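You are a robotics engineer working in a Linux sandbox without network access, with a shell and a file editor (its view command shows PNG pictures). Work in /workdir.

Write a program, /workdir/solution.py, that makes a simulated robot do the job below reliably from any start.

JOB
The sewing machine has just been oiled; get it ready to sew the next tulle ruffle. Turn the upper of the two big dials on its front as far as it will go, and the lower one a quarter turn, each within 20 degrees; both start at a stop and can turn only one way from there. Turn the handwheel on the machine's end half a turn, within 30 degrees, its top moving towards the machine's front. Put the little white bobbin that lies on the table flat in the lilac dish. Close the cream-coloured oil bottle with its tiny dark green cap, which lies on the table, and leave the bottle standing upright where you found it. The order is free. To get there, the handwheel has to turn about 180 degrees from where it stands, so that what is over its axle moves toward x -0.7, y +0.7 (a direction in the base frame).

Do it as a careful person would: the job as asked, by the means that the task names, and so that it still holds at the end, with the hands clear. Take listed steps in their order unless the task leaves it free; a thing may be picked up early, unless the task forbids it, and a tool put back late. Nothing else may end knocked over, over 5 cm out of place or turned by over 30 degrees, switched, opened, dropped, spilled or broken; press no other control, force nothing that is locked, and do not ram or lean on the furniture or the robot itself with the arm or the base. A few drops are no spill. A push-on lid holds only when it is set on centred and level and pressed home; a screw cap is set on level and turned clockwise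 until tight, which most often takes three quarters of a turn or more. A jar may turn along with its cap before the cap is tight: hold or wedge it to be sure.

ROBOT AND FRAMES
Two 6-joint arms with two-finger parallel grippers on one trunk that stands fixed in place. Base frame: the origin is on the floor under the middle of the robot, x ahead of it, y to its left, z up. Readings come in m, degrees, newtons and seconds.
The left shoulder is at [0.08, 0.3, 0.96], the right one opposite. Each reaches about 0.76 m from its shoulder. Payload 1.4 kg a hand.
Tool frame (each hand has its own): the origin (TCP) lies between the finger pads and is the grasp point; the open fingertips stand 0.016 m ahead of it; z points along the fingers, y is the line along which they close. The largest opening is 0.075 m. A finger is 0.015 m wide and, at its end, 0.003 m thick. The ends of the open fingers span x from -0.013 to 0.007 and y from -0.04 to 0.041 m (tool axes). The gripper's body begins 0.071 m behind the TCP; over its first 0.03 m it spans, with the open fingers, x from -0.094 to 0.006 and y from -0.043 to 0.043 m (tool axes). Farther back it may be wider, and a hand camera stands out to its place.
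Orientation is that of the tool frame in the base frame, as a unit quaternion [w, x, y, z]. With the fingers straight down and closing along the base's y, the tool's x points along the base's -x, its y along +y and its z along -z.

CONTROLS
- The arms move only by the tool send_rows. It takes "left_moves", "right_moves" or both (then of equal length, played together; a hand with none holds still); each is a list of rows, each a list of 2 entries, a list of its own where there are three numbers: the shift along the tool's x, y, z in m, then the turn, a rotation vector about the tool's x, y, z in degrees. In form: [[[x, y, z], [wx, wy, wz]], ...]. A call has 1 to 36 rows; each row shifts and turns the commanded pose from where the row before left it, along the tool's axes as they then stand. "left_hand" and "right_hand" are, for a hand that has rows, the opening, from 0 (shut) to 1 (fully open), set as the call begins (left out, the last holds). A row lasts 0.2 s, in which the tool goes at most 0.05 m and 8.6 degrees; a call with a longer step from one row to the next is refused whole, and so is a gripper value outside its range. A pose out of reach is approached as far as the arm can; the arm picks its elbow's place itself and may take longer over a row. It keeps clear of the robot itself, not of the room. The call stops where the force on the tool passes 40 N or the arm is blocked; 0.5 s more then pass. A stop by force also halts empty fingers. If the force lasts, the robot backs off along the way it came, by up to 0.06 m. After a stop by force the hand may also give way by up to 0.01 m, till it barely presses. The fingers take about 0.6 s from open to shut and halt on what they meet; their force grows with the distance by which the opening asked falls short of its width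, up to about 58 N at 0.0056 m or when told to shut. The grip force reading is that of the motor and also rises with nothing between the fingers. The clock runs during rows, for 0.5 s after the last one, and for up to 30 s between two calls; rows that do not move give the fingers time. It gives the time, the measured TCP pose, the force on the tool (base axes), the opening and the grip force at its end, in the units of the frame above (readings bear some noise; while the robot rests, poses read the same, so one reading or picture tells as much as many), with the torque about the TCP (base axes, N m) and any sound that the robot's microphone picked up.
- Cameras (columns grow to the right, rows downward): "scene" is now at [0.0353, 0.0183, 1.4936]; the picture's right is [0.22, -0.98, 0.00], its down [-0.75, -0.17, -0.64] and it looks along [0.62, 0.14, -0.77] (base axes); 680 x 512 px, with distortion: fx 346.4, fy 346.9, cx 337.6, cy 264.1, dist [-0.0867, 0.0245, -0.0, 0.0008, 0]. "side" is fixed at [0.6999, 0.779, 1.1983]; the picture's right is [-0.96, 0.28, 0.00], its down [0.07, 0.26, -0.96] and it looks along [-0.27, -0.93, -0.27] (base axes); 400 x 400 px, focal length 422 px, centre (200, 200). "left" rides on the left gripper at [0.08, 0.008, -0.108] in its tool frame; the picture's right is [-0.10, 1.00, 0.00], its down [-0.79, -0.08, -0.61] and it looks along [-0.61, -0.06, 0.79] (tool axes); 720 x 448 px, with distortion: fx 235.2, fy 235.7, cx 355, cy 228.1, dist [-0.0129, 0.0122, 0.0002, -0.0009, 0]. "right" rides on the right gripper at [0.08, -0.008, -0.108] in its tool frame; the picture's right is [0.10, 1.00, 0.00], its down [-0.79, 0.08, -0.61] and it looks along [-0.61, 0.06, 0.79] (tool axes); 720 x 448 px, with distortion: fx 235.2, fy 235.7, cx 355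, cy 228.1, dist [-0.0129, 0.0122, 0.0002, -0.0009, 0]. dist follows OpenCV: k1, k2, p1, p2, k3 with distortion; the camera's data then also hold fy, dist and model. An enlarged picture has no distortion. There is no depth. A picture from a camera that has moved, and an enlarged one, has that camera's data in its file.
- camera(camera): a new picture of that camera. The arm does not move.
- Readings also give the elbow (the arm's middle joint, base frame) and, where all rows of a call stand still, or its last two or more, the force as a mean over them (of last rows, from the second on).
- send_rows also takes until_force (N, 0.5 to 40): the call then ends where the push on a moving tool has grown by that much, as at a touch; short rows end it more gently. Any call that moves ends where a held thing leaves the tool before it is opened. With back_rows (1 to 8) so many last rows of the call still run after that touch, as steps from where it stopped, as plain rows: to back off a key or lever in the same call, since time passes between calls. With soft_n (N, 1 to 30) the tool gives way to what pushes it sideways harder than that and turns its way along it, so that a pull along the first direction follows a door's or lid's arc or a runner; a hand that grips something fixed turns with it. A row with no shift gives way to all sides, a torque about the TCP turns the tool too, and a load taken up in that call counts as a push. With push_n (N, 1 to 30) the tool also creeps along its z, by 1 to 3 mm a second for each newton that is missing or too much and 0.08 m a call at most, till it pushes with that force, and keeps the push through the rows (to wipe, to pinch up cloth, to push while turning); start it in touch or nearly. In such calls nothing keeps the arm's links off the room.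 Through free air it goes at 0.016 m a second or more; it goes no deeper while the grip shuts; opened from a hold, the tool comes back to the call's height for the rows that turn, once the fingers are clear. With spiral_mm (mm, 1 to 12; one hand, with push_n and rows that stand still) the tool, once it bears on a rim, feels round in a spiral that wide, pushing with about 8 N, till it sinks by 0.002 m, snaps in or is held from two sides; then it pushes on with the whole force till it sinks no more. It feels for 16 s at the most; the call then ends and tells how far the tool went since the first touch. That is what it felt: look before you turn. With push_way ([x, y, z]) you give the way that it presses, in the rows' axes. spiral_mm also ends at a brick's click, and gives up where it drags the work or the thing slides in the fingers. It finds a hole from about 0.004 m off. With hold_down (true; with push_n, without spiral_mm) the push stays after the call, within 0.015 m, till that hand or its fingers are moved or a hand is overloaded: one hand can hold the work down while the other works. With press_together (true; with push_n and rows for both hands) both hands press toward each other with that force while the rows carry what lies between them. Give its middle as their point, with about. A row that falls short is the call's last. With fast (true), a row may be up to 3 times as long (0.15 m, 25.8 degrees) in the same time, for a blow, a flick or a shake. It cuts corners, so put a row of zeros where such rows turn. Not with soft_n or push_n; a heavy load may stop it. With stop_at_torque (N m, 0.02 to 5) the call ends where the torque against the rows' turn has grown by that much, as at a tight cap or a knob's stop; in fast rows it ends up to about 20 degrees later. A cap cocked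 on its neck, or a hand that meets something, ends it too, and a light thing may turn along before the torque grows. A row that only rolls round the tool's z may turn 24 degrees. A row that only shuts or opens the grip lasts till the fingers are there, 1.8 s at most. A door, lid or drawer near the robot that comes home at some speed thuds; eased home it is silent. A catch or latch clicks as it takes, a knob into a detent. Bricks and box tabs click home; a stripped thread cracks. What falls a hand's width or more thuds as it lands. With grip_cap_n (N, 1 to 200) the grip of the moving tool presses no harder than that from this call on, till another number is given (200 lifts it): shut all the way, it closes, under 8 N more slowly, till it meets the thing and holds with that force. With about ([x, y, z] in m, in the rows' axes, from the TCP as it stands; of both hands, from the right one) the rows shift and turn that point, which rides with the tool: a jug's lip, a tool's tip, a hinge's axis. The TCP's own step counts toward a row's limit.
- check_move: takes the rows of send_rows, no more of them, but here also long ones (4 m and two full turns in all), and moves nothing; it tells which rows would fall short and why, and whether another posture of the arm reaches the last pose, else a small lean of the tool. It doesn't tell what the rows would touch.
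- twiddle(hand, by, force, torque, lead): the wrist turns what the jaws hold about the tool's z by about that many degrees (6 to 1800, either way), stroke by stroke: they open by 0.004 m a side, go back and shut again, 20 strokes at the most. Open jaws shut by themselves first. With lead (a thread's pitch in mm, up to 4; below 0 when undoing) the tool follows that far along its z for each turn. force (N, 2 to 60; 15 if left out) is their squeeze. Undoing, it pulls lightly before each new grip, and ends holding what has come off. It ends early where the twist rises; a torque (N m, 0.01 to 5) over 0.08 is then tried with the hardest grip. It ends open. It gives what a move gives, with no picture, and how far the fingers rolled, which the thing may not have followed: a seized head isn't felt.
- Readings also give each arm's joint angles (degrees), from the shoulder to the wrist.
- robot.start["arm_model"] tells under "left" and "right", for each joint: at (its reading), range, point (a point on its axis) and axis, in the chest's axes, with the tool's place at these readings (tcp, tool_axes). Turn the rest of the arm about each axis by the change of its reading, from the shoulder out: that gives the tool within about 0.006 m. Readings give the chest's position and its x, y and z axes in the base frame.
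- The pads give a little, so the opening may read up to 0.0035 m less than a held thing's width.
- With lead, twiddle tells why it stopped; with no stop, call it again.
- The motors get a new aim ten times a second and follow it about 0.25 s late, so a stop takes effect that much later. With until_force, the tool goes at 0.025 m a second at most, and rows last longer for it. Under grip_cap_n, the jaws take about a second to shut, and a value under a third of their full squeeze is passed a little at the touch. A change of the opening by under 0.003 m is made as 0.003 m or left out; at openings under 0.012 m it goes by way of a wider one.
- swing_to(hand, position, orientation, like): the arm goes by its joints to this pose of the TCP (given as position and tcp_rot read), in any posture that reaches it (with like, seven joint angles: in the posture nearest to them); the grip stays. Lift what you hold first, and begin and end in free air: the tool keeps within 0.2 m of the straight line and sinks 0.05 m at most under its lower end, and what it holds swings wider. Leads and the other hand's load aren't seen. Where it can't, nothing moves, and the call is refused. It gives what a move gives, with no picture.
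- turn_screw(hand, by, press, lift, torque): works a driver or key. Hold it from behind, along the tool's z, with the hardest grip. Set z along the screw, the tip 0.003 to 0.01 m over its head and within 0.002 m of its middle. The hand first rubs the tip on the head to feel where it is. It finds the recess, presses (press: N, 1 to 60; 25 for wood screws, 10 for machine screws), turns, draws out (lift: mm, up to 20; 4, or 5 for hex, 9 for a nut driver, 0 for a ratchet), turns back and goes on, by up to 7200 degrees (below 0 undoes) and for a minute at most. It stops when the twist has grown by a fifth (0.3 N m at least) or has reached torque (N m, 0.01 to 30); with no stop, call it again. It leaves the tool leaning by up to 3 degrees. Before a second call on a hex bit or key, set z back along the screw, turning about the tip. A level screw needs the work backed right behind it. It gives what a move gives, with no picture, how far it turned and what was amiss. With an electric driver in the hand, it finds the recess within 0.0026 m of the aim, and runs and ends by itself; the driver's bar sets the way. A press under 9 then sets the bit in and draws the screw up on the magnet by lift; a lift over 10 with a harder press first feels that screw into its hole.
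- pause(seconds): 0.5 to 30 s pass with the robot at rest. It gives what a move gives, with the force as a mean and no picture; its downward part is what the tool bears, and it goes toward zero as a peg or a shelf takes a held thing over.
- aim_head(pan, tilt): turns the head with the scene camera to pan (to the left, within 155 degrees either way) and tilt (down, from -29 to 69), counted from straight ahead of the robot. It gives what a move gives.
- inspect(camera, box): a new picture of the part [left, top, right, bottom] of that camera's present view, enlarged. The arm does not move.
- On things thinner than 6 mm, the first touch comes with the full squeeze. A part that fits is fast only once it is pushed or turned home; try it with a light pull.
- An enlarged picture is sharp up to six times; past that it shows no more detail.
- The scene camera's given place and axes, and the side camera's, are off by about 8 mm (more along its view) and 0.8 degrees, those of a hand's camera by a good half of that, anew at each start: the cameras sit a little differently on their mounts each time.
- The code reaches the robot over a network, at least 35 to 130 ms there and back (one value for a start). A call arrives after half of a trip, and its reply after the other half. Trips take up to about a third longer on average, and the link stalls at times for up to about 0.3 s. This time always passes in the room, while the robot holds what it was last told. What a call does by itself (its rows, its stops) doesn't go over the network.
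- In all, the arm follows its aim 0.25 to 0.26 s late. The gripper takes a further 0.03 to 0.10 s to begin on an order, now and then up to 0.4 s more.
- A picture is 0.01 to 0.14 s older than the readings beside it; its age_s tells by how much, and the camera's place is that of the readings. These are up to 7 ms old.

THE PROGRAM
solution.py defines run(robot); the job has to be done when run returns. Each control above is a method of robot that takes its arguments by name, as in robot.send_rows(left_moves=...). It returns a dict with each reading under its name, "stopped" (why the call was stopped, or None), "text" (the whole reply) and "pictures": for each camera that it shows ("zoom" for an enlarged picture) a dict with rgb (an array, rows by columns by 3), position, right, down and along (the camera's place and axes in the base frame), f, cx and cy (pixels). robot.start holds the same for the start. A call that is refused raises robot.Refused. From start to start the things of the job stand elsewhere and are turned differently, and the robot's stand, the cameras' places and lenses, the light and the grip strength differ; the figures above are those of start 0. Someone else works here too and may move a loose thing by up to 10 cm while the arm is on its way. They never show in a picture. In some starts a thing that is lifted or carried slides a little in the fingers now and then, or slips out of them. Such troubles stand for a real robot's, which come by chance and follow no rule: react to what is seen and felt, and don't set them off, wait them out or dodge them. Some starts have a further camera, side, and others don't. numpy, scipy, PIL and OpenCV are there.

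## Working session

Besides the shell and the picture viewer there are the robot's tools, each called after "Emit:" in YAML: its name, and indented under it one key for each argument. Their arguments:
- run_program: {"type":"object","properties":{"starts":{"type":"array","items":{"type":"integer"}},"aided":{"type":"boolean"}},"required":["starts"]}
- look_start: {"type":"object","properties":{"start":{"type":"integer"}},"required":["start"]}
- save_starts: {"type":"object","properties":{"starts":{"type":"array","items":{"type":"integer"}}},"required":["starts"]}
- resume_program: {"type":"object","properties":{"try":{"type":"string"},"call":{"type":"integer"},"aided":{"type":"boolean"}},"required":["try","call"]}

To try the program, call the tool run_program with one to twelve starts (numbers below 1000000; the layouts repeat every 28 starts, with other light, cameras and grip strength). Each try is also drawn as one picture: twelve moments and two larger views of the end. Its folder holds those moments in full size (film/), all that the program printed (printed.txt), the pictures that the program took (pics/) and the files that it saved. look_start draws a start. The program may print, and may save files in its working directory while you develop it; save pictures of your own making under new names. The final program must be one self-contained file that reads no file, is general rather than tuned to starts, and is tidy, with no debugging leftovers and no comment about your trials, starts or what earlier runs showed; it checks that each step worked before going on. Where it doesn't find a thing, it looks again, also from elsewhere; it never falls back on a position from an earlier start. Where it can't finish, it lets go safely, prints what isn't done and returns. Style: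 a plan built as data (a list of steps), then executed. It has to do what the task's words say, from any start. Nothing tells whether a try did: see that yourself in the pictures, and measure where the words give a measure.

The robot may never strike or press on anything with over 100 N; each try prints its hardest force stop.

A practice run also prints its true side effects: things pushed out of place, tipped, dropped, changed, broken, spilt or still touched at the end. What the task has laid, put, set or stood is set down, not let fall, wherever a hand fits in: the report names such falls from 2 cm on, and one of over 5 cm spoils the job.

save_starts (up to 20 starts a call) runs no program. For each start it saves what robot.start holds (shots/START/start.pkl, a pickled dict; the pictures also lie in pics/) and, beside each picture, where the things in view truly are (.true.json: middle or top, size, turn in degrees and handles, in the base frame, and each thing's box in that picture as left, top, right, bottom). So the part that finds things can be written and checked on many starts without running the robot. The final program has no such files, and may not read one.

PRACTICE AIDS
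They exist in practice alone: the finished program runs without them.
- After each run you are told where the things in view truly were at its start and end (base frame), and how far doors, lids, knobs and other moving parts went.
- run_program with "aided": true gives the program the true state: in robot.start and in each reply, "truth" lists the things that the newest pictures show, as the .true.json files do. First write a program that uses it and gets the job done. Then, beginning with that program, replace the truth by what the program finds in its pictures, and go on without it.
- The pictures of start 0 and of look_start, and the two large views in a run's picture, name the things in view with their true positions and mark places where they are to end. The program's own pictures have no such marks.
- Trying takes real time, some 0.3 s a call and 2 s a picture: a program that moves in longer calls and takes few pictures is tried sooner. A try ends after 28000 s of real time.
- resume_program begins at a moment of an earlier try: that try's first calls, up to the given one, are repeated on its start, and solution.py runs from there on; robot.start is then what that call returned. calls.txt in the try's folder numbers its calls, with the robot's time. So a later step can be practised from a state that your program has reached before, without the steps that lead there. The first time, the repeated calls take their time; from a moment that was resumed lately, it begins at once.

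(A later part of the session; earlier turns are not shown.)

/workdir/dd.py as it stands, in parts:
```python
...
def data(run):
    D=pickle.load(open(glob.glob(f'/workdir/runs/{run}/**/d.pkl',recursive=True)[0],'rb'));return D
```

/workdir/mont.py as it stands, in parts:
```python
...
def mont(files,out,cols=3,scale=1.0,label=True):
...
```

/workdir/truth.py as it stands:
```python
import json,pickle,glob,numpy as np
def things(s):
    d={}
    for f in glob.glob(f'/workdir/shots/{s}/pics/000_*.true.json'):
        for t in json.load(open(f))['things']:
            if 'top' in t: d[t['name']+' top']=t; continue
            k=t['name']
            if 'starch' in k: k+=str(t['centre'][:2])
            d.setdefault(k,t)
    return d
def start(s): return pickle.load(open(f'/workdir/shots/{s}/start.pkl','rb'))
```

```bash
cd /workdir && cat src/p2_see.py src/x_util.py e6.py off.py lib1.py
```

```text
# ---------------------------------------------------------------- calibration

def blur(image, sigma):
    return cv2.GaussianBlur(np.asarray(image, np.float32), (0, 0), sigma)


def fingertip_error(view, point, axes, width):
    """How far the hand camera sits from its given place, from the outlines of the open fingers."""
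    corner, pitch = np.array([0.006, 0.0, 0.016]), 1e-4
    camera = (view.position - point) @ axes
    sight = unit((corner - camera) * [1, 0, 1])
    upward = np.array([sight[2], 0, -sight[0]])
    across, along = np.arange(-0.012, 0.012, pitch), np.arange(0.01, -0.014, -pitch)
    found = []
    for sign in (-1, 1):
        outward = np.array([0, sign, 0])
        patch = corner + (width / 2 + across[None, :, None]) * outward + along[:, None, None] * upward
        grey = view.sample(view.rgb.mean(2), point + patch @ axes.T, 255)
        finger, backdrop = np.percentile(grey[-40:], 15), np.percentile(grey[:40], 30)
        labels, count = ndimage.label(grey < (finger + backdrop) / 2)
        if backdrop < 1.5 * finger or not count:
            return None
        outline = labels == np.bincount(labels.ravel())[1:].argmax() + 1
        top = outline.any(1).argmax()
        if not 0 < top < len(along) - 20:
            return None
        inner = outline[top + 10:top + 20].argmax(1).mean()
        found.append(corner + (width / 2 + across[0] + inner * pitch) * outward + along[top] * upward)
    span = found[1] - found[0]
    error = corner - camera - (np.mean(found, 0) - camera) * width / np.linalg.norm(span)
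    return error if abs(span @ upward) < 0.003 and np.linalg.norm(error) < 0.015 else None


def wood_grain(view, points):
    """The table's grain as seen from above, with even contrast, and where it is visible."""
    colour = view.sample(view.rgb, points) + 4
    red, green, blue = np.moveaxis(blur(colour, 1), -1, 0)
    wood = ndimage.binary_erosion((red > 1.3 * blue) & (red > 1.1 * green) & (red > 25), iterations=2)
    level = np.log(colour[..., 0] + colour[..., 1])

    def mean(image, sigma):
        return blur(image * wood, sigma) / (blur(wood, sigma) + 1e-3)

    detail = mean(level, 1) - mean(level, 5)
    return (wood * detail / np.sqrt(mean(detail ** 2, 8) + 1e-5)).astype(np.float32), wood


def register(view, reference):
    """Correct a hand view's camera so that it sees the table's grain where the reference does."""
    xs, ys, half = np.arange(0.08, 0.85, 0.0015), np.arange(-0.3, 0.5, 0.0015), 18
    points = grid(xs, ys, [TABLE]).reshape(len(xs), len(ys), 3)
    known, known_wood = wood_grain(reference, points)
    fitted = view
    for reach, slack in ((32, 6.0), (8, 1.5), (4, 1.0)):
        seen, seen_wood = wood_grain(fitted, points)
        padded = np.pad(known, reach)
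        pixels, places = [], []
        for i, j in grid(np.arange(half, len(xs) - half, 14), np.arange(half, len(ys) - half, 14)):
            patch = np.s_[i - half:i + half + 1, j - half:j + half + 1]
            if seen_wood[patch].mean() < 0.6 or known_wood[patch].mean() < 0.3:
                continue
            around = padded[i - half:i + half + 2 * reach + 1, j - half:j + half + 2 * reach + 1]
            match = cv2.matchTemplate(around, seen[patch], cv2.TM_CCORR_NORMED)
            a, b = np.unravel_index(match.argmax(), match.shape)
            if match[a, b] > 0.5 and 0 < min(a, b) and max(a, b) < 2 * reach:
                lines = np.array([match[a - 1:a + 2, b], match[a, b - 1:b + 2]])
                peak = [a, b] + (lines[:, 2] - lines[:, 0]) / (2 * lines @ [-1, 2, -1] + 1e-9)
                pixels.append(fitted.project(points[i, j]))
                places.append(points[i, j] + np.r_[peak - reach, 0] * 0.0015)
        if len(places) < 12:
            return None

        def misses(x):
            moved = view.moved(x[:3] / 1000, rotation_matrix(x[3:]))
            return 1000 * (moved.at_height(pixels, TABLE) - places)[:, :2]

        x = np.r_[1000 * (fitted.position - view.position), rotation_vector(fitted.axes @ view.axes.T)]
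        for scale in (3 * slack, slack):
            x = least_squares(lambda x: np.r_[misses(x).ravel(), x[:3] / 15, x[3:] / 4], x,
                              loss='cauchy', f_scale=scale).x
        fitted = view.moved(x[:3] / 1000, rotation_matrix(x[3:]))
    agreeing = np.linalg.norm(misses(x), axis=1) < 1.5
    DEBUG.append((len(agreeing), int(agreeing.sum()), x.round(1)))
    return fitted if agreeing.sum() >= 15 and agreeing.mean() > 0.6 else None

import pickle
np.set_printoptions(precision=4,suppress=True,linewidth=200)
def T(robot,name,key='centre'):
    for t in robot.start['truth']:
        if t['name']==name and key in t: return np.array(t[key])
NF=np.array([-1,1,0])/2**.5; NE=np.array([-1,-1,0])/2**.5
def go(A,p,R,**kw):
    q,ok=A.inverse(np.array(p,float),R)
    if not ok: print('unreachable',A.side,p,q); return False
    A.follow(q,**kw); return True
def run(robot):
    L,R=Arm(robot,'left'),Arm(robot,'right');D={'truth':robot.start['truth']};rng=np.random.default_rng(0)
    def keep(k,A,v): D[k]=dict(view=vars(v),q=A.motors if A else None,w=A.width if A else None)
    park={'left':[-35,-35,145,-20,90,0],'right':[-10,-35,145,-20,90,0]}
    for A in(L,R):
        A.anchor();A.slide(A.point+[0,0,.08],speed=.2);A.follow(park[A.side]);keep('tips'+A.side,A,A.look(A.point+A.axes@FINGERTIP,.11))
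    robot.aim_head(pan=5,tilt=58)
    v=View.of(robot.camera(camera='scene')['pictures']['scene']);keep('scene',None,v)
    o=T(robot,'handwheel','pivot')*[1,1,0];W=lambda e,f,z:o+e*NE+f*NF+z*UP
    oil,bob,dish,cap=[T(robot,n) for n in('machine oil bottle','wound bobbin','lilac dish','oil bottle cap')]
    for k,p,s in(('mach',W(-.03,.05,.92),.24),('table',np.array([.36,.12,.75]),.5),('capz',cap+[0,-.03,.06],.3),('oilz',oil,.22),('bobz',bob,.2)):
        keep(k,None,View.of(robot.inspect(camera='scene',box=v.box_around(p,s))['pictures']['zoom']))
    for A,poses in((L,[([.3,.2,1.0],0,85,0),([.42,.2,.95],-30,75,0),([.33,.25,.95],0,85,50),(W(-.068,.17,.975),-45,15,0)]),(R,[([.36,.0,1.0],45,70,0),([.4,-.02,1.02],10,70,0),([.33,-.03,1.02],45,60,-30),([.3,-.1,1.05],30,55,0)])):
        for i,(p,h,d,r) in enumerate(poses):
            if go(A,p,pointing(h,d,r)):
                keep('%s%d'%(A.side,i),A,A.look() if d>20 else A.look(W(-.068,.08,.93),.2))
                if 0:
                    for k in range(3):
                        t=A.point+rng.uniform(-.003,.003,3);t0=A.reading['time_s'];e=A.settle(t,.0008);print(A.side,i,(e*1000).round(1),round(A.reading['time_s']-t0,1),end='; ')
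        A.follow(park[A.side])
    pickle.dump(D,open('d.pkl','wb'))
import glob
DEBUG=[]
for f in sorted(glob.glob('/workdir/src/p[1-3]*.py'))+['/workdir/src/x_util.py']: exec(open(f).read())
from dd import *
import truth,time,types
def V(D,k): return View(**D[k]['view'])
def fake(s): return types.SimpleNamespace(start=truth.start(s))
RUNS=[('011_start%d'%s,s) for s in(0,6,14,22,34)]
import cv2
from scipy.optimize import least_squares
def ray(c,uv):
    uv=np.asarray(uv,float);x=(uv[...,0]-c['cx'])/c['f'];y=(uv[...,1]-c['cy'])/c.get('fy',c['f'])
    if 'dist' in c:
        k1,k2,p1,p2,k3=c['dist'];x0,y0=x,y
        for _ in range(8):
            r2=x*x+y*y;g=1+k1*r2+k2*r2**2+k3*r2**3
            x,y=(x0-2*p1*x*y-p2*(r2+2*x*x))/g,(y0-p1*(r2+2*y*y)-2*p2*x*y)/g
    d=x[...,None]*c['right']+y[...,None]*c['down']+c['along']
    return d/np.linalg.norm(d,axis=-1,keepdims=True)
def strokes(lines,step=1.0):
    out=[]
    for l in lines:
        l=np.array(l,float).reshape(-1,2);s=np.r_[0,np.cumsum(np.linalg.norm(np.diff(l,axis=0),axis=1))]
        t=np.linspace(0,s[-1],int(s[-1]/step)+2);out.append(np.c_[np.interp(t,s,l[:,0]),np.interp(t,s,l[:,1])])
    return np.concatenate(out)/1000
def arc(r,a0,a1,n): 
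    t=np.radians(np.linspace(a0,a1,n));return np.c_[np.cos(t),np.sin(t)]*r
INK={'upper':strokes([[-1.9,21.4,.5,22.8,.5,16.6],[-2,16.6,2.6,16.6],[17.2,12.4,18.5,12.7,19.7,11.8,20.1,10.4,19.4,9.3,18,9.3,15.5,10.2,13.4,10.3,15.3,6.4],[15.8,-6.7,14.5,-7.1,13.8,-8.6,14,-10.2,15.2,-10.7,16.7,-10.2,17.2,-11.7,18.5,-12.2,19.8,-11.2,20.1,-9.8,19.4,-8.9],[-2.5,-17.8,2.7,-17.8,-.8,-22.7,-1.1,-16.1]]),
 'lower':strokes([[0,20,0,28.5],[16.7,2.8,19.6,-3,22.7,2.9,25.6,-3,28.5,2.8],[-2.5,-20,-2.5,-21.5,3.3,-22.8,-2.5,-24,-2.5,-28.4]]),
 'label':np.r_[strokes([[-7.6,8.3,-7.6,5.3,-5.6,5.3],[-2.4,8.2,-4.5,8.2,-4.5,5.3,-2.3,5.3],[-1.2,5.2,-1.2,8.2,1.2,5.2,1.2,8.2],[5,8,2.7,7.8,2.7,5.7,5.2,5.5],[6.2,8.2,8.8,8.2],[7.5,8.2,7.5,5.2],[9.9,8.3,9.9,5.2],[12.3,8.3,12.3,5.2],[1.3,3.2,3.6,3.2,2.4,1.2]])+[-.069,1.005],
   strokes([[-4.2,6.6,-6.6,6.5,-4.1,4.2,-6.7,3.8],[-3.1,6.8,-.2,6.8],[-1.7,6.8,-1.7,3.4],[.9,7,.9,3.4],[2,6.8,4.9,6.8],[3.5,6.8,3.5,3.4],[8.8,6.4,6,6.4,6,4,8.8,4],[10.2,7,10.2,3.4],[13,7,13,3.4],[2,1.8,4.4,1.8,3.2,-.3]])+[-.066,.92]]}
BLANK={'upper':np.r_[arc(.019,115,245,12),arc(.0195,60,-60,3)],'lower':np.r_[arc(.024,115,245,12),arc(.024,30,65,4),arc(.024,-30,-65,4)]}
DIAL={'upper':np.array([-.069,.0867,.971]),'lower':np.array([-.066,.0892,.873])}
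def on_dial(name,pts,deg):
    t=np.radians(np.asarray(deg,float))[...,None];x=pts[:,0]*np.cos(t)-pts[:,1]*np.sin(t);z=pts[:,0]*np.sin(t)+pts[:,1]*np.cos(t)
    return DIAL[name]+np.stack([x,0*x,z],-1)
LABEL=np.c_[INK['label'][:,0],np.full(len(INK['label']),.0671),INK['label'][:,1]]
MM=np.c_[NE,NF,UP]
def sample(im,uv,out):
    uv=np.asarray(uv,np.float32);sh=uv.shape[:-1];uv=uv.reshape(-1,2)
    from scipy.ndimage import map_coordinates
    return map_coordinates(im,[uv[:,1],uv[:,0]],order=1,cval=out).reshape(sh)
def inkdist(c,mmpx):
    g=cv2.GaussianBlur(c['rgb'][...,0].astype(np.float32),(0,0),max(.6,.15/mmpx));k=int(3.5/mmpx)|1
    cl=cv2.morphologyEx(g,cv2.MORPH_CLOSE,cv2.getStructuringElement(cv2.MORPH_ELLIPSE,(k,k)))
    D=1-g/np.maximum(cl,1);m=(D>.25)&(cl>.3*np.percentile(g,90))
    return (cv2.distanceTransform((~m).astype(np.uint8),cv2.DIST_L2,5)*mmpx).astype(np.float32),m
def fitfront(c,O,M=MM,span=.02,dbg=None):
    """O,M: prior machine origin, axes. returns O,M,angles,quality"""
    mid=np.array([-.068,.08,.93]);C=O+M@mid;v=C-c['position'];dist=np.linalg.norm(v);v/=dist
    mmpx=1000*(v@c['along'])*dist/c['f'];d,m=inkdist(c,mmpx)
    a=np.cross(v,UP);a/=np.linalg.norm(a);b=np.cross(v,a)
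    near=np.exp(-d**2/(2*1.5**2))
    g=np.arange(-span,span+1e-6,.0015);S=np.array([i*a+j*b+k*v for i in g for j in g for k in(-.6*span,0,.6*span)])
    A=np.arange(0,360,8)
    def look(P): 
        u=np.rint(proj(c,P)).astype(int);ok=(u[...,0]>=0)&(u[...,0]<near.shape[1])&(u[...,1]>=0)&(u[...,1]<near.shape[0])
        return np.where(ok,near[u[...,1]*ok,u[...,0]*ok],0)
    sc=look(O+LABEL[::3]@M.T+S[:,None]).mean(-1)-.5*look(O+(LABEL[::3]+[0,0,.009])@M.T+S[:,None]).mean(-1)
    keep=np.argsort(-sc)[:300];S=S[keep];sc=sc[keep];ang={}
    for n in DIAL:
        s=look(O+on_dial(n,INK[n][::2],A)@M.T+S[:,None,None]).mean(-1)-look(O+on_dial(n,BLANK[n],A)@M.T+S[:,None,None]).mean(-1)
        sc=sc+s.max(1);ang[n]=A[s.argmax(1)]
    i=sc.argmax();x=np.r_[S[i]*1000,0,0,0,ang['upper'][i],ang['lower'][i]]
    def pose(x): 
        M1=mat(x[3:6])@M;return C+x[:3]/1000-M1@mid,M1
    def dists(x,dd):
        O1,M1=pose(x);return [sample(dd,proj(c,O1+P@M1.T),5) for P in(LABEL,on_dial('upper',INK['upper'],x[6]),on_dial('lower',INK['lower'],x[7]))]
    ins=cv2.distanceTransform(m.astype(np.uint8),cv2.DIST_L2,5)*mmpx
    dd=cv2.GaussianBlur(d-np.minimum(ins,.4)+.4,(0,0),.25/mmpx)
    for fs in(1.5,.6):
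        x=least_squares(lambda x:np.r_[np.concatenate(dists(x,dd)),x[:3]/15,x[3:6]/4],x,loss='cauchy',f_scale=fs,diff_step=None,jac='3-point',x_scale=1,max_nfev=40).x
    q=[float((e<.5).mean()) for e in dists(x,d)]
    O1,M1=pose(x)
    if dbg is not None:
        im=c['rgb'].copy();im[m]=(255,255,0)
        for P in(LABEL,on_dial('upper',INK['upper'],x[6]),on_dial('lower',INK['lower'],x[7])):
            for u in proj(c,O1+P@M1.T): cv2.circle(im,(int(u[0]),int(u[1])),1,(255,0,0),-1)
        dbg.append(im)
    return O1,M1,dict(upper=(x[6]+90)%360-90,lower=(x[7]+90)%360-90),np.round(q,2),x[:6].round(1)
def tips(c,p,R,w):
    """true camera place minus given, in tool axes"""
    T=np.array([.006,0,.016]);cam=R.T@(c['position']-p);v=T-cam;v[1]=0;v/=np.linalg.norm(v);up=np.array([v[2],0,-v[0]])
    res=1e-4;ys=np.arange(-.012,.012,res);us=np.arange(.01,-.014,-res);out=[]
    for s in(-1,1):
        P=T+[0,s*w/2,0]+ys[None,:,None]*np.array([0,s,0])+us[:,None,None]*up
        g=sample(c['rgb'].astype(np.float32).mean(2),proj(c,p+P@R.T),255)
        lo=np.percentile(g[-40:],15);hi=np.percentile(g[:40],30)
        m=g<(lo+hi)/2;n,lab,st,_=cv2.connectedComponentsWithStats(m.astype(np.uint8));k=1+st[1:,4].argmax();m=lab==k
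        top=st[k,1];inner=np.mean([m[r].argmax() for r in range(top+10,top+20)])
        out.append(T+[0,s*(w/2+ys[0]+inner*res),0]+us[top]*up)
    a,b=out;scale=w/np.linalg.norm(b-a);mid=cam+((a+b)/2-cam)*scale
    return T-mid,np.degrees(np.arctan2((b-a)@up,b[1]-a[1])),lo,hi
```

View /workdir/start0/pics/000_scene.png

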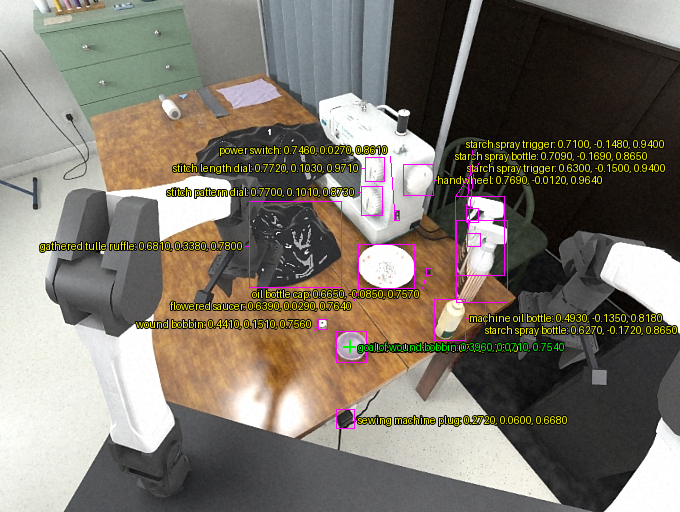

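```bash
cd /workdir && cat coll.py truth.py dd.py mont.py t7.py t8.py; python3 -c "
import truth,json
for t in truth.things(5).items() if hasattr(truth.things(5),'items') else truth.things(5): print(t)
"; cat runs/011_start0/printed.txt | head -60
```

```text
from kin import *; from truth import *
NF=np.array([-1,1,0])/2**.5; NE=np.array([-1,-1,0])/2**.5; UP=np.array([0,0,1.])
def hand_balls(w):
    B=[]
    for s in (-1,1):
        for x,z,t in [(0.002,0.012,.004),(0.002,0,.004),(-0.008,0,.004),(0.001,-0.015,.006),(-0.02,-0.015,.006),(0,-0.035,.009),(-0.02,-0.035,.009),(-0.04,-0.035,.009),(-0.005,-0.058,.013),(-0.03,-0.058,.013),(-0.055,-0.058,.013),(-0.085,-0.062,.01)]:
            B.append((x,s*(w/2+t),z,t))
        for x in (-0.01,-0.044,-0.078): B.append((x,s*0.028,-0.085,.018))
    for z in (-0.11,-0.14,-0.17): B.append((-0.044,0,z,.033))
    B+= [(0.01,0,-0.125,.01),(0.035,0,-0.122,.01),(0.06,0,-0.12,.01),(0.088,0,-0.118,.022)]
    return np.array(B)
def balls(arm,q,w):
    p,R,P,A=arm.fk(q);H=hand_balls(w)
    C=p+H[:,:3]@R.T;r=H[:,3]
    j5=P[4]+A[4]*(1 if A[4]@(P[4]-P[5])>0 else -1)*0.025
    ex=[j5,P[3]]+[P[3]+(P[2]-P[3])*k for k in(.25,.5,.75,1)]
    return np.r_[C,ex],np.r_[r,[.04,.045,.045,.045,.045,.05]]
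def box(P,lo,hi):
    d=np.maximum(np.array(lo)-P,P-np.array(hi));return np.linalg.norm(np.maximum(d,0),axis=1)+np.minimum(d.max(1),0)
def cyl(P,c,r,z0,z1):
    d=np.c_[np.hypot(P[:,0]-c[0],P[:,1]-c[1])-r,np.maximum(z0-P[:,2],P[:,2]-z1)];return np.linalg.norm(np.maximum(d,0),axis=1)+np.minimum(d.max(1),0)
def world(s):
    d=things(s);o=np.array(d['handwheel']['pivot'])*[1,1,0];oil=d['machine oil bottle']['centre']
    W=lambda e,f,z:o+e*NE+f*NF+z*UP
    def dist(P):
        M=np.c_[(P-o)@NE,(P-o)@NF,P[:,2]];D={}
        D['table']=P[:,2]-.75
        D['body']=box(M,[-.38,-.06,.75],[0,.067,1.022])
        D['bed']=box(M,[-.38,-.07,.75],[0.003,.09,.828])
        D['spool']=cyl(M,(-.105,-.027),.018,1,1.1)
        D['winder']=box(M,[-.06,-.01,1],[-.01,.045,1.04])
        Q=M[:,[0,2,1]]
        D['upper']=cyl(Q,(-.069,.971),.028,.06,.091);D['lower']=cyl(Q,(-.066,.873),.036,.06,.091)
        D['wheel']=cyl(M[:,[1,2,0]],(0,.964),.036,0,.029)
        for i,c in enumerate([W(.228,-.013,0),W(.168,-.069,0)]):
            D['spray%d'%i]=np.minimum(box(P,c+[-.04,-.028,.75],c+[.04,.028,.92]),box(P,c+[-.018,-.035,.9],c+[.018,.047,.981]))
        D['saucer']=cyl(M,(.078,.12),.074,.75,.778)
        D['oil']=np.minimum(cyl(P,oil,.022,.75,.862),cyl(P,oil,.011,.75,.887))
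        D['ruffle']=np.minimum(box(M,[-.37,.16,.75],[-.03,.43,.785]),cyl(M,(-.19,.3),.09,.75,.853))
        D['plate']=box(P,[-.2,-.45,0.8],[.125,.45,.87])
        return D
    return W,dist,d
def clear(arm,q,w,dist,skip=(),tips=()):
    C,r=balls(arm,q,w);D=dist(C);best=(9,'')
    H=hand_balls(w);istip=np.r_[(H[:,2]>-0.04),np.zeros(6,bool)]
    for k,v in D.items():
        if k in skip: continue
        v=v-r
        if k in tips: v=v[~istip]
        if v.min()<best[0]: best=(v.min(),k)
    return best
import json,pickle,glob,numpy as np
def things(s):
    d={}
    for f in glob.glob(f'/workdir/shots/{s}/pics/000_*.true.json'):
        for t in json.load(open(f))['things']:
            if 'top' in t: d[t['name']+' top']=t; continue
            k=t['name']
            if 'starch' in k: k+=str(t['centre'][:2])
            d.setdefault(k,t)
    return d
def start(s): return pickle.load(open(f'/workdir/shots/{s}/start.pkl','rb'))
import pickle,glob,numpy as np,cv2
from mont import mont
def data(run):
    D=pickle.load(open(glob.glob(f'/workdir/runs/{run}/**/d.pkl',recursive=True)[0],'rb'));return D
import sys
from PIL import Image, ImageDraw
def mont(files,out,cols=3,scale=1.0,label=True):
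    ims=[Image.open(f).convert('RGB') if isinstance(f,str) else Image.fromarray(f) for f in files]
    ims=[i.resize((int(i.width*scale),int(i.height*scale)),Image.LANCZOS) for i in ims]
    w=max(i.width for i in ims);h=max(i.height for i in ims)
    W=Image.new('RGB',(w*cols,h*((len(ims)+cols-1)//cols)))
    for k,i in enumerate(ims):
        W.paste(i,((k%cols)*w,(k//cols)*h))
        if label and isinstance(files[k],str): ImageDraw.Draw(W).text(((k%cols)*w+3,(k//cols)*h+3),'/'.join(files[k].split('/')[-3:]),fill=(255,255,0))
    W.save(out)
if __name__=='__main__':
    mont(sys.argv[4:],sys.argv[1],int(sys.argv[2]),float(sys.argv[3]))
from off import *
for run,s in RUNS:
    D=data(run);ref=V(D,'table');print(run)
    for side in('left','right'):
        A=Arm(fake(s),side);d=D['tips'+side];me=fingertip_error(V(D,'tips'+side),*A.forward(d['q']),d['w']);print(' ',side,'mount',None if me is None else (me*1000).round(1))
        if me is None: me=np.zeros(3)
        for k in D:
            if k[:-1]!=side or k=='left3': continue
            v=V(D,k);p,R=A.forward(D[k]['q']);v=v.moved(R@me,np.eye(3));t=time.time();DEBUG.clear();f=register(v,ref)
            if f is None: print('   ',k,'none',DEBUG);continue
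            dR=f.axes@v.axes.T;pt=f.position+dR@(p-v.position);q,_=A.inverse(pt,dR@R,D[k]['q'])
            print('   ',k,DEBUG[0][:2],'tcp',((pt-p)*1000).round(1),'rot',rotation_vector(dR).round(1),'dq',(q-D[k]['q']).round(1),'q',D[k]['q'].round(),round(time.time()-t,1))
from off import *
import json
np.set_printoptions(precision=2)
def woodcol(rgb):
    p=rgb[::3,::3].reshape(-1,3).astype(float)+4;m=(p[:,0]>1.25*p[:,1])&(p[:,1]>1.2*p[:,2])&(p[:,0]>40);return np.median(p[m],0)
acc={}
for s in range(40):
  for cam in('scene','right','left'):
    rgb=cv2.imread(f'shots/{s}/pics/000_{cam}.png')[...,::-1];w=woodcol(rgb);acc.setdefault('wood '+cam,[]).append([np.log(w[0]/w[1]),np.log(w[2]/w[1]),w[1]/100])
    for t in json.load(open(f'shots/{s}/pics/000_{cam}.true.json'))['things']:
        if 'box' not in t or 'top' in t: continue
        l,tp,r,b=t['box'];fx,fy={'wound bobbin':(.3,.35),'machine oil bottle':(.5,.3),'flowered saucer':(.7,.3)}.get(t['name'],(.5,.5))
        if t['name'] not in('wound bobbin','machine oil bottle','flowered saucer','oil bottle cap','lilac dish','handwheel','gathered tulle ruffle','power switch'): continue
        x,y=int(l+fx*(r-l)),int(tp+fy*(b-tp));k=0 if r-l<14 else 2
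        if not(2<x<rgb.shape[1]-3 and 2<y<rgb.shape[0]-3): continue
        c=np.median(rgb[y-k:y+k+1,x-k:x+k+1].reshape(-1,3),0)+4;c=c/w
        acc.setdefault(t['name']+' '+cam,[]).append([np.log(c[0]/c[1]),np.log(c[2]/c[1]),np.log(c[1])])
for k in sorted(acc):
    a=np.array(acc[k]);print('%-28s'%k,len(a),np.nanpercentile(a,[10,50,90],axis=0).T.ravel())
('stitch length dial', {'name': 'stitch length dial', 'centre': [0.666, 0.138, 0.971], 'handles': [[0.666, 0.139, 0.971]], 'moves': 'turns', 'axis': [-0.71, 0.71, 0.0], 'pivot': [0.674, 0.131, 0.971], 'now': 0.0, 'shut_open': [0.0, 180.0], 'box': [326, 170, 334, 192]})
('stitch pattern dial', {'name': 'stitch pattern dial', 'centre': [0.664, 0.137, 0.873], 'handles': [[0.663, 0.138, 0.873]], 'moves': 'turns', 'axis': [-0.71, 0.71, 0.0], 'pivot': [0.672, 0.129, 0.873], 'now': 0.0, 'shut_open': [0.0, 180.0], 'box': [322, 204, 331, 232]})
('handwheel', {'name': 'handwheel', 'centre': [0.663, 0.024, 0.964], 'handles': [[0.663, 0.023, 0.964]], 'moves': 'turns', 'axis': [-0.71, -0.71, 0.0], 'pivot': [0.673, 0.034, 0.964], 'now': 0.0, 'shut_open': [0.0, 360.0], 'box': [344, 177, 370, 211]})
('wound bobbin', {'name': 'wound bobbin', 'centre': [0.322, 0.037, 0.756], 'size': [0.02, 0.02, 0.012], 'yaw': -128.0, 'tilt': 0, 'foot_top_z': [0.75, 0.762], 'box': [210, 293, 219, 302]})
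('lilac dish top', {'name': 'lilac dish', 'top': [0.238, 0.144, 0.754], 'size': [0.044, 0.044], 'yaw': 122.0})
('machine oil bottle', {'name': 'machine oil bottle', 'centre': [0.396, -0.091, 0.818], 'size': [0.043, 0.043, 0.137], 'yaw': 149.0, 'tilt': 0, 'foot_top_z': [0.75, 0.887], 'box': [260, 261, 286, 333]})
('starch spray bottle[0.521, -0.136]', {'name': 'starch spray bottle', 'centre': [0.521, -0.136, 0.865], 'size': [0.08, 0.082, 0.231], 'yaw': 173.0, 'tilt': 0, 'foot_top_z': [0.75, 0.981], 'box': [326, 207, 367, 341]})
('gathered tulle ruffle', {'name': 'gathered tulle ruffle', 'centre': [0.575, 0.373, 0.78], 'corners': [[0.75, 0.337, 0.751], [0.637, 0.597, 0.751], [0.398, 0.372, 0.751], [0.556, 0.19, 0.751]], 'top_z': 0.853, 'own_corners': [[0.48, 0.344, 0.751], [0.609, 0.463, 0.786], [0.616, 0.47, 0.812], [0.499, 0.363, 0.816]], 'lies_open': 0.44, 'box': [205, 199, 312, 258]})
('starch spray trigger[0.524, -0.115]', {'name': 'starch spray trigger', 'centre': [0.524, -0.115, 0.94], 'moves': 'turns', 'axis': [-0.99, 0.12, 0.0], 'pivot': [0.523, -0.119, 0.962], 'now': -0.0, 'shut_open': [0.0, 22.0], 'box': [341, 222, 349, 238]})
('lilac dish', {'name': 'lilac dish', 'centre': [0.238, 0.144, 0.761], 'size': [0.069, 0.067, 0.021], 'yaw': 122.0, 'tilt': 0, 'foot_top_z': [0.75, 0.771], 'box': [152, 268, 181, 288]})
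('starch spray bottle[0.603, -0.134]', {'name': 'starch spray bottle', 'centre': [0.603, -0.134, 0.865], 'size': [0.08, 0.082, 0.231], 'yaw': 177.0, 'tilt': 0, 'foot_top_z': [0.75, 0.981]})
('starch spray trigger[0.604, -0.112]', {'name': 'starch spray trigger', 'centre': [0.604, -0.112, 0.94], 'moves': 'turns', 'axis': [-1.0, 0.05, 0.0], 'pivot': [0.604, -0.117, 0.962], 'now': -0.0, 'shut_open': [0.0, 22.0]})
('flowered saucer', {'name': 'flowered saucer', 'centre': [0.533, 0.064, 0.764], 'size': [0.148, 0.148, 0.028], 'yaw': -135.0, 'tilt': 0, 'foot_top_z': [0.75, 0.778], 'box': [264, 258, 321, 288]})
('oil bottle cap', {'name': 'oil bottle cap', 'centre': [0.559, -0.049, 0.757], 'size': [0.014, 0.014, 0.015], 'yaw': -135.0, 'tilt': 0, 'foot_top_z': [0.75, 0.765]})
('power switch', {'name': 'power switch', 'centre': [0.64, 0.063, 0.861], 'moves': 'turns', 'axis': [-0.71, 0.71, 0.0], 'pivot': [0.641, 0.064, 0.86], 'now': 14.0, 'shut_open': [-14.0, 14.0], 'box': [334, 228, 342, 238]})
('bobbin winder', {'name': 'bobbin winder', 'centre': [0.676, 0.085, 1.029], 'handles': [[0.672, 0.089, 1.033]], 'moves': 'slides', 'axis': [-0.71, -0.71, 0.0], 'now': 0.0, 'shut_open': [0.0, 0.008]})
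```

```bash
cd /workdir && python3 -c "
import truth,numpy as np
np.set_printoptions(precision=3,suppress=True)
for s in range(28):
    T=truth.things(s)
    if not hasattr(T,'items'): T={t['name']:t for t in T}
    print(s,*[(n[:6],np.array(T[n].get('centre',T[n].get('pivot')))[:2]) for n in ('handwheel','machine oil bottle','oil bottle cap','wound bobbin','lilac dish') if n in T])
"
```

```text
0 ('handwh', array([ 0.769, -0.012])) ('machin', array([ 0.493, -0.135])) ('oil bo', array([ 0.665, -0.085])) ('wound ', array([0.441, 0.151])) ('lilac ', array([0.396, 0.071]))
1 ('handwh', array([0.628, 0.13 ])) ('machin', array([0.407, 0.071])) ('oil bo', array([0.523, 0.057])) ('wound ', array([0.308, 0.312])) ('lilac ', array([0.262, 0.202]))
2 ('handwh', array([ 0.769, -0.012])) ('machin', array([ 0.4  , -0.037])) ('oil bo', array([ 0.665, -0.085])) ('wound ', array([0.337, 0.033])) ('lilac ', array([0.459, 0.156]))
3 ('handwh', array([ 0.769, -0.012])) ('machin', array([ 0.395, -0.03 ])) ('oil bo', array([ 0.665, -0.085])) ('wound ', array([0.322, 0.012])) ('lilac ', array([0.374, 0.144]))
4 ('handwh', array([ 0.769, -0.012])) ('machin', array([ 0.455, -0.016])) ('oil bo', array([ 0.665, -0.085])) ('wound ', array([0.353, 0.117])) ('lilac ', array([0.466, 0.125]))
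5 ('handwh', array([0.663, 0.024])) ('machin', array([ 0.396, -0.091])) ('oil bo', array([ 0.559, -0.049])) ('wound ', array([0.322, 0.037])) ('lilac ', array([0.238, 0.144]))
6 ('handwh', array([ 0.769, -0.012])) ('machin', array([ 0.507, -0.11 ])) ('oil bo', array([ 0.665, -0.085])) ('wound ', array([0.364, 0.083])) ('lilac ', array([0.434, 0.129]))
7 ('handwh', array([0.628, 0.059])) ('machin', array([0.372, 0.001])) ('oil bo', array([ 0.523, -0.014])) ('wound ', array([0.251, 0.238])) ('lilac ', array([0.235, 0.136]))
8 ('handwh', array([0.663, 0.024])) ('machin', array([0.356, 0.028])) ('oil bo', array([ 0.559, -0.049])) ('wound ', array([0.28 , 0.007])) ('lilac ', array([0.334, 0.233]))
9 ('handwh', array([0.663, 0.024])) ('machin', array([0.352, 0.057])) ('oil bo', array([ 0.559, -0.049])) ('wound ', array([0.226, 0.109])) ('lilac ', array([0.37, 0.17]))
10 ('handwh', array([0.663, 0.024])) ('machin', array([0.419, 0.016])) ('oil bo', array([ 0.559, -0.049])) ('wound ', array([0.315, 0.066])) ('lilac ', array([0.416, 0.171]))
11 ('handwh', array([0.663, 0.024])) ('machin', array([ 0.445, -0.049])) ('oil bo', array([ 0.559, -0.049])) ('wound ', array([0.224, 0.121])) ('lilac ', array([0.351, 0.238]))
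12 ('handwh', array([0.628, 0.059])) ('machin', array([ 0.322, -0.039])) ('oil bo', array([ 0.523, -0.014])) ('wound ', array([0.356, 0.221])) ('lilac ', array([0.281, 0.184]))
13 ('handwh', array([0.663, 0.024])) ('machin', array([ 0.468, -0.027])) ('oil bo', array([ 0.559, -0.049])) ('wound ', array([0.366, 0.206])) ('lilac ', array([0.264, 0.1  ]))
14 ('handwh', array([0.628, 0.13 ])) ('machin', array([0.391, 0.059])) ('oil bo', array([0.523, 0.057])) ('wound ', array([0.214, 0.16 ])) ('lilac ', array([0.286, 0.334]))
15 ('handwh', array([0.628, 0.059])) ('machin', array([0.358, 0.021])) ('oil bo', array([ 0.523, -0.014])) ('wound ', array([0.29 , 0.086])) ('lilac ', array([0.228, 0.167]))
16 ('handwh', array([ 0.769, -0.012])) ('machin', array([ 0.425, -0.018])) ('oil bo', array([ 0.665, -0.085])) ('wound ', array([0.494, 0.068])) ('lilac ', array([0.464, 0.165]))
17 ('handwh', array([0.663, 0.024])) ('machin', array([ 0.346, -0.076])) ('oil bo', array([ 0.559, -0.049])) ('wound ', array([0.214, 0.108])) ('lilac ', array([0.318, 0.112]))
18 ('handwh', array([0.663, 0.024])) ('machin', array([ 0.346, -0.036])) ('oil bo', array([ 0.559, -0.049])) ('wound ', array([0.349, 0.151])) ('lilac ', array([0.288, 0.226]))
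19 ('handwh', array([ 0.769, -0.012])) ('machin', array([ 0.39 , -0.008])) ('oil bo', array([ 0.665, -0.085])) ('wound ', array([0.438, 0.059])) ('lilac ', array([0.402, 0.172]))
20 ('handwh', array([ 0.769, -0.012])) ('machin', array([0.402, 0.001])) ('oil bo', array([ 0.665, -0.085])) ('wound ', array([0.378, 0.107])) ('lilac ', array([0.465, 0.077]))
21 ('handwh', array([0.628, 0.059])) ('machin', array([0.362, 0.033])) ('oil bo', array([ 0.523, -0.014])) ('wound ', array([0.205, 0.115])) ('lilac ', array([0.371, 0.165]))
22 ('handwh', array([0.663, 0.024])) ('machin', array([ 0.435, -0.039])) ('oil bo', array([ 0.559, -0.049])) ('wound ', array([0.246, 0.042])) ('lilac ', array([0.377, 0.168]))
23 ('handwh', array([ 0.769, -0.012])) ('machin', array([ 0.385, -0.029])) ('oil bo', array([ 0.665, -0.085])) ('wound ', array([0.417, 0.085])) ('lilac ', array([0.457, 0.173]))
24 ('handwh', array([ 0.769, -0.012])) ('machin', array([ 0.43 , -0.007])) ('oil bo', array([ 0.665, -0.085])) ('wound ', array([0.327, 0.046])) ('lilac ', array([0.412, 0.149]))
25 ('handwh', array([ 0.769, -0.012])) ('machin', array([0.438, 0.025])) ('oil bo', array([ 0.665, -0.085])) ('wound ', array([0.346, 0.103])) ('lilac ', array([0.424, 0.198]))
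26 ('handwh', array([0.592, 0.024])) ('machin', array([ 0.31 , -0.076])) ('oil bo', array([ 0.488, -0.049])) ('wound ', array([0.215, 0.011])) ('lilac ', array([0.222, 0.161]))
27 ('handwh', array([0.592, 0.024])) ('machin', array([ 0.333, -0.104])) ('wound ', array([0.18 , 0.134])) ('lilac ', array([0.242, 0.216]))
```

```bash
cd /workdir && cat > m1.py <<'E'
from off import *
ims=[]
for run in ('011_start0','011_start14','011_start34'):
    D=data(run)
    for k in('table','capz','oilz','bobz'):
        im=D[k]['view']['rgb'];print(k,im.shape);ims.append(cv2.resize(im,(400,400),interpolation=cv2.INTER_AREA))
mont(ims,'pics/m.png',4)
E
python3 m1.py
```

```text
table (513, 680, 3)
capz (513, 680, 3)
oilz (513, 680, 3)
bobz (513, 680, 3)
table (513, 680, 3)
capz (513, 680, 3)
oilz (513, 680, 3)
bobz (513, 680, 3)
table (513, 680, 3)
capz (513, 680, 3)
oilz (513, 680, 3)
bobz (513, 680, 3)
```

View /workdir/pics/m.png

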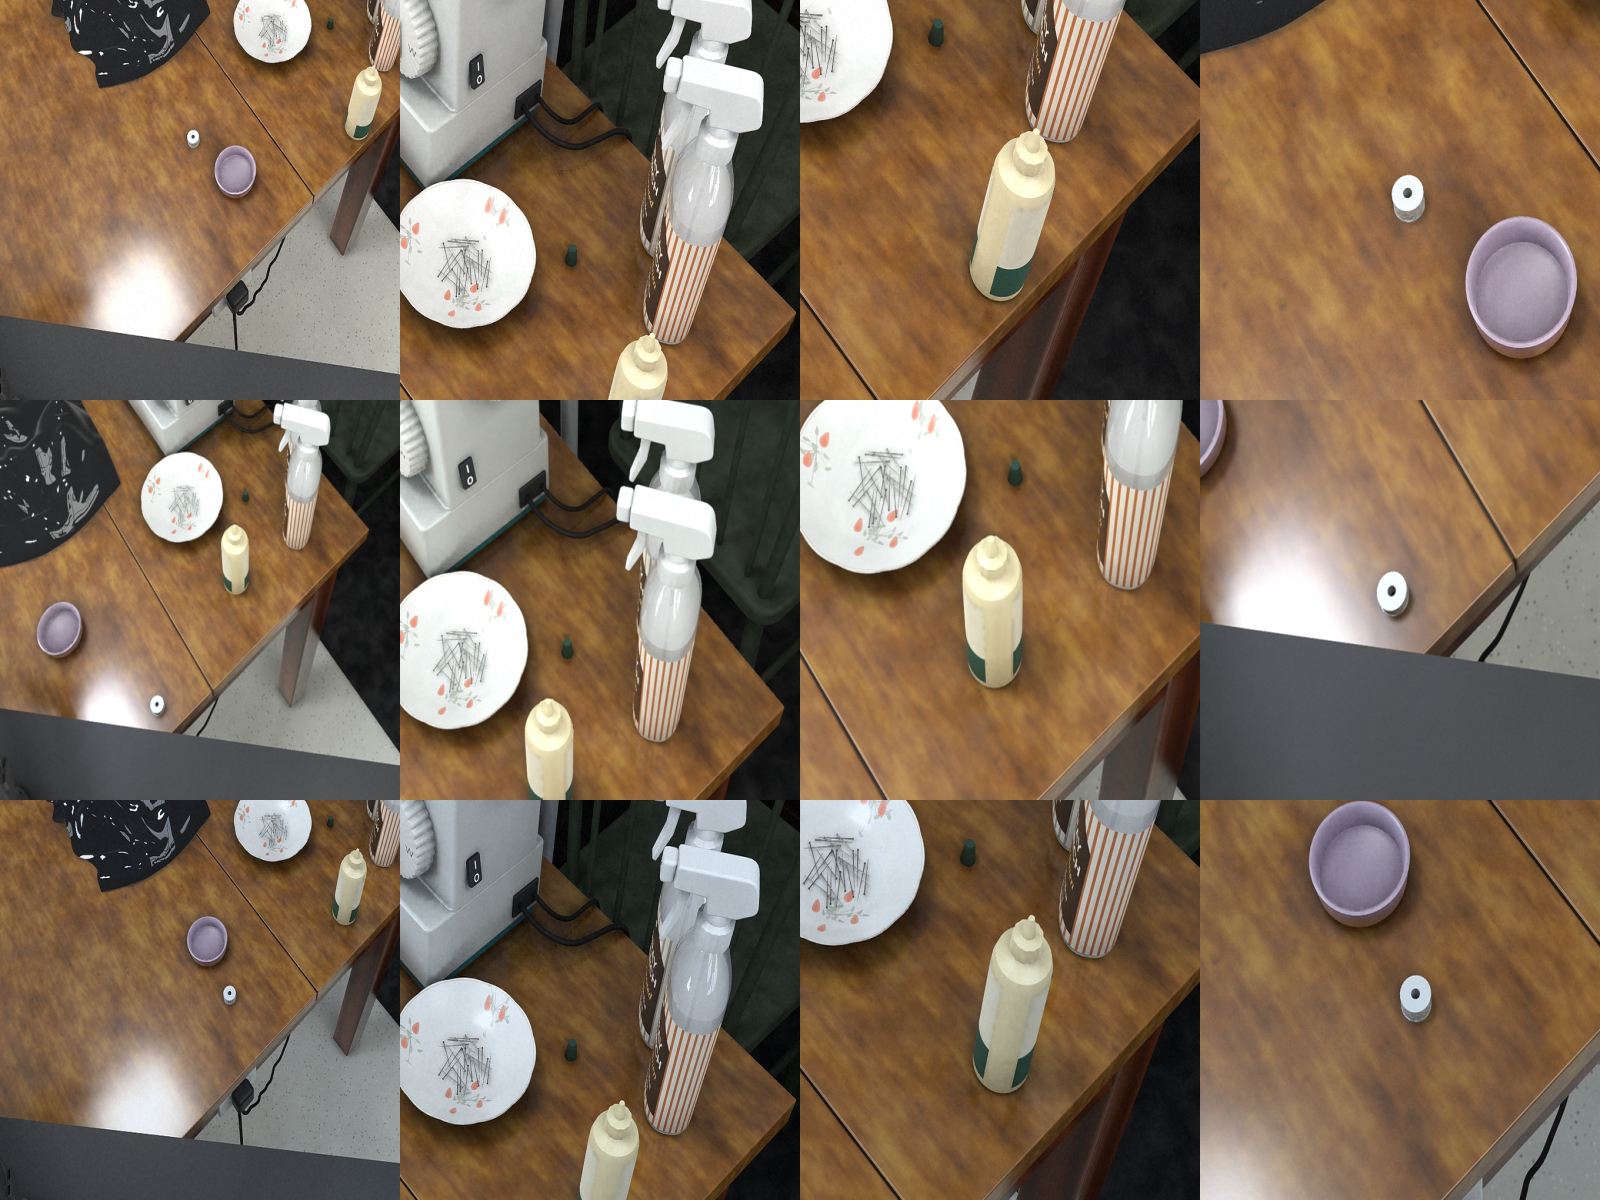

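```bash
cd /workdir && cat > m2.py <<'E'
from off import *
ims=[]
for run in ('011_start0','011_start22'):
    D=data(run)
    for k in('left0','left1','right0','right1'):
        im=D[k]['view']['rgb'];ims.append(im)
mont(ims,'pics/m.png',2)
E
python3 m2.py; ls runs/005_start0/pics runs/006_start0/pics runs/007_start0/pics runs/004_start0/pics | grep png | tr '\n' ' '
```

```text
000_left.png 000_right.png 000_scene.png 000_side.png 001_left.png 002_right.png 004_side.png 005_zoom.png 008_side.png 009_zoom.png 011_side.png 012_zoom.png 013_left.png 014_zoom.png 017_side.png 018_zoom.png 021_left.png 024_left.png 025_left.png 026_zoom.png 027_left.png 028_zoom.png 029_side.png 030_zoom.png 034_right.png 035_right.png 036_zoom.png 037_scene.png 038_zoom.png 000_left.png 000_right.png 000_scene.png 000_side.png 002_right.png 003_zoom.png 006_left.png 007_zoom.png 009_scene.png 010_zoom.png 011_side.png 012_zoom.png 020_left.png 021_zoom.png 022_zoom.png 023_zoom.png 027_left.png 028_zoom.png 029_zoom.png 070_left.png 071_zoom.png 075_right.png 080_right.png 081_zoom.png 082_zoom.png 085_right.png 088_right.png 089_scene.png 090_zoom.png 000_left.png 000_right.png 000_scene.png 000_side.png 000_left.png 000_right.png 000_scene.png 000_side.png 002_zoom.png 005_zoom.png 009_zoom.png 014_left.png 016_left.png 019_scene.png 021_scene.png 023_scene.png 025_scene.png 026_left.png 029_zoom.png 
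```

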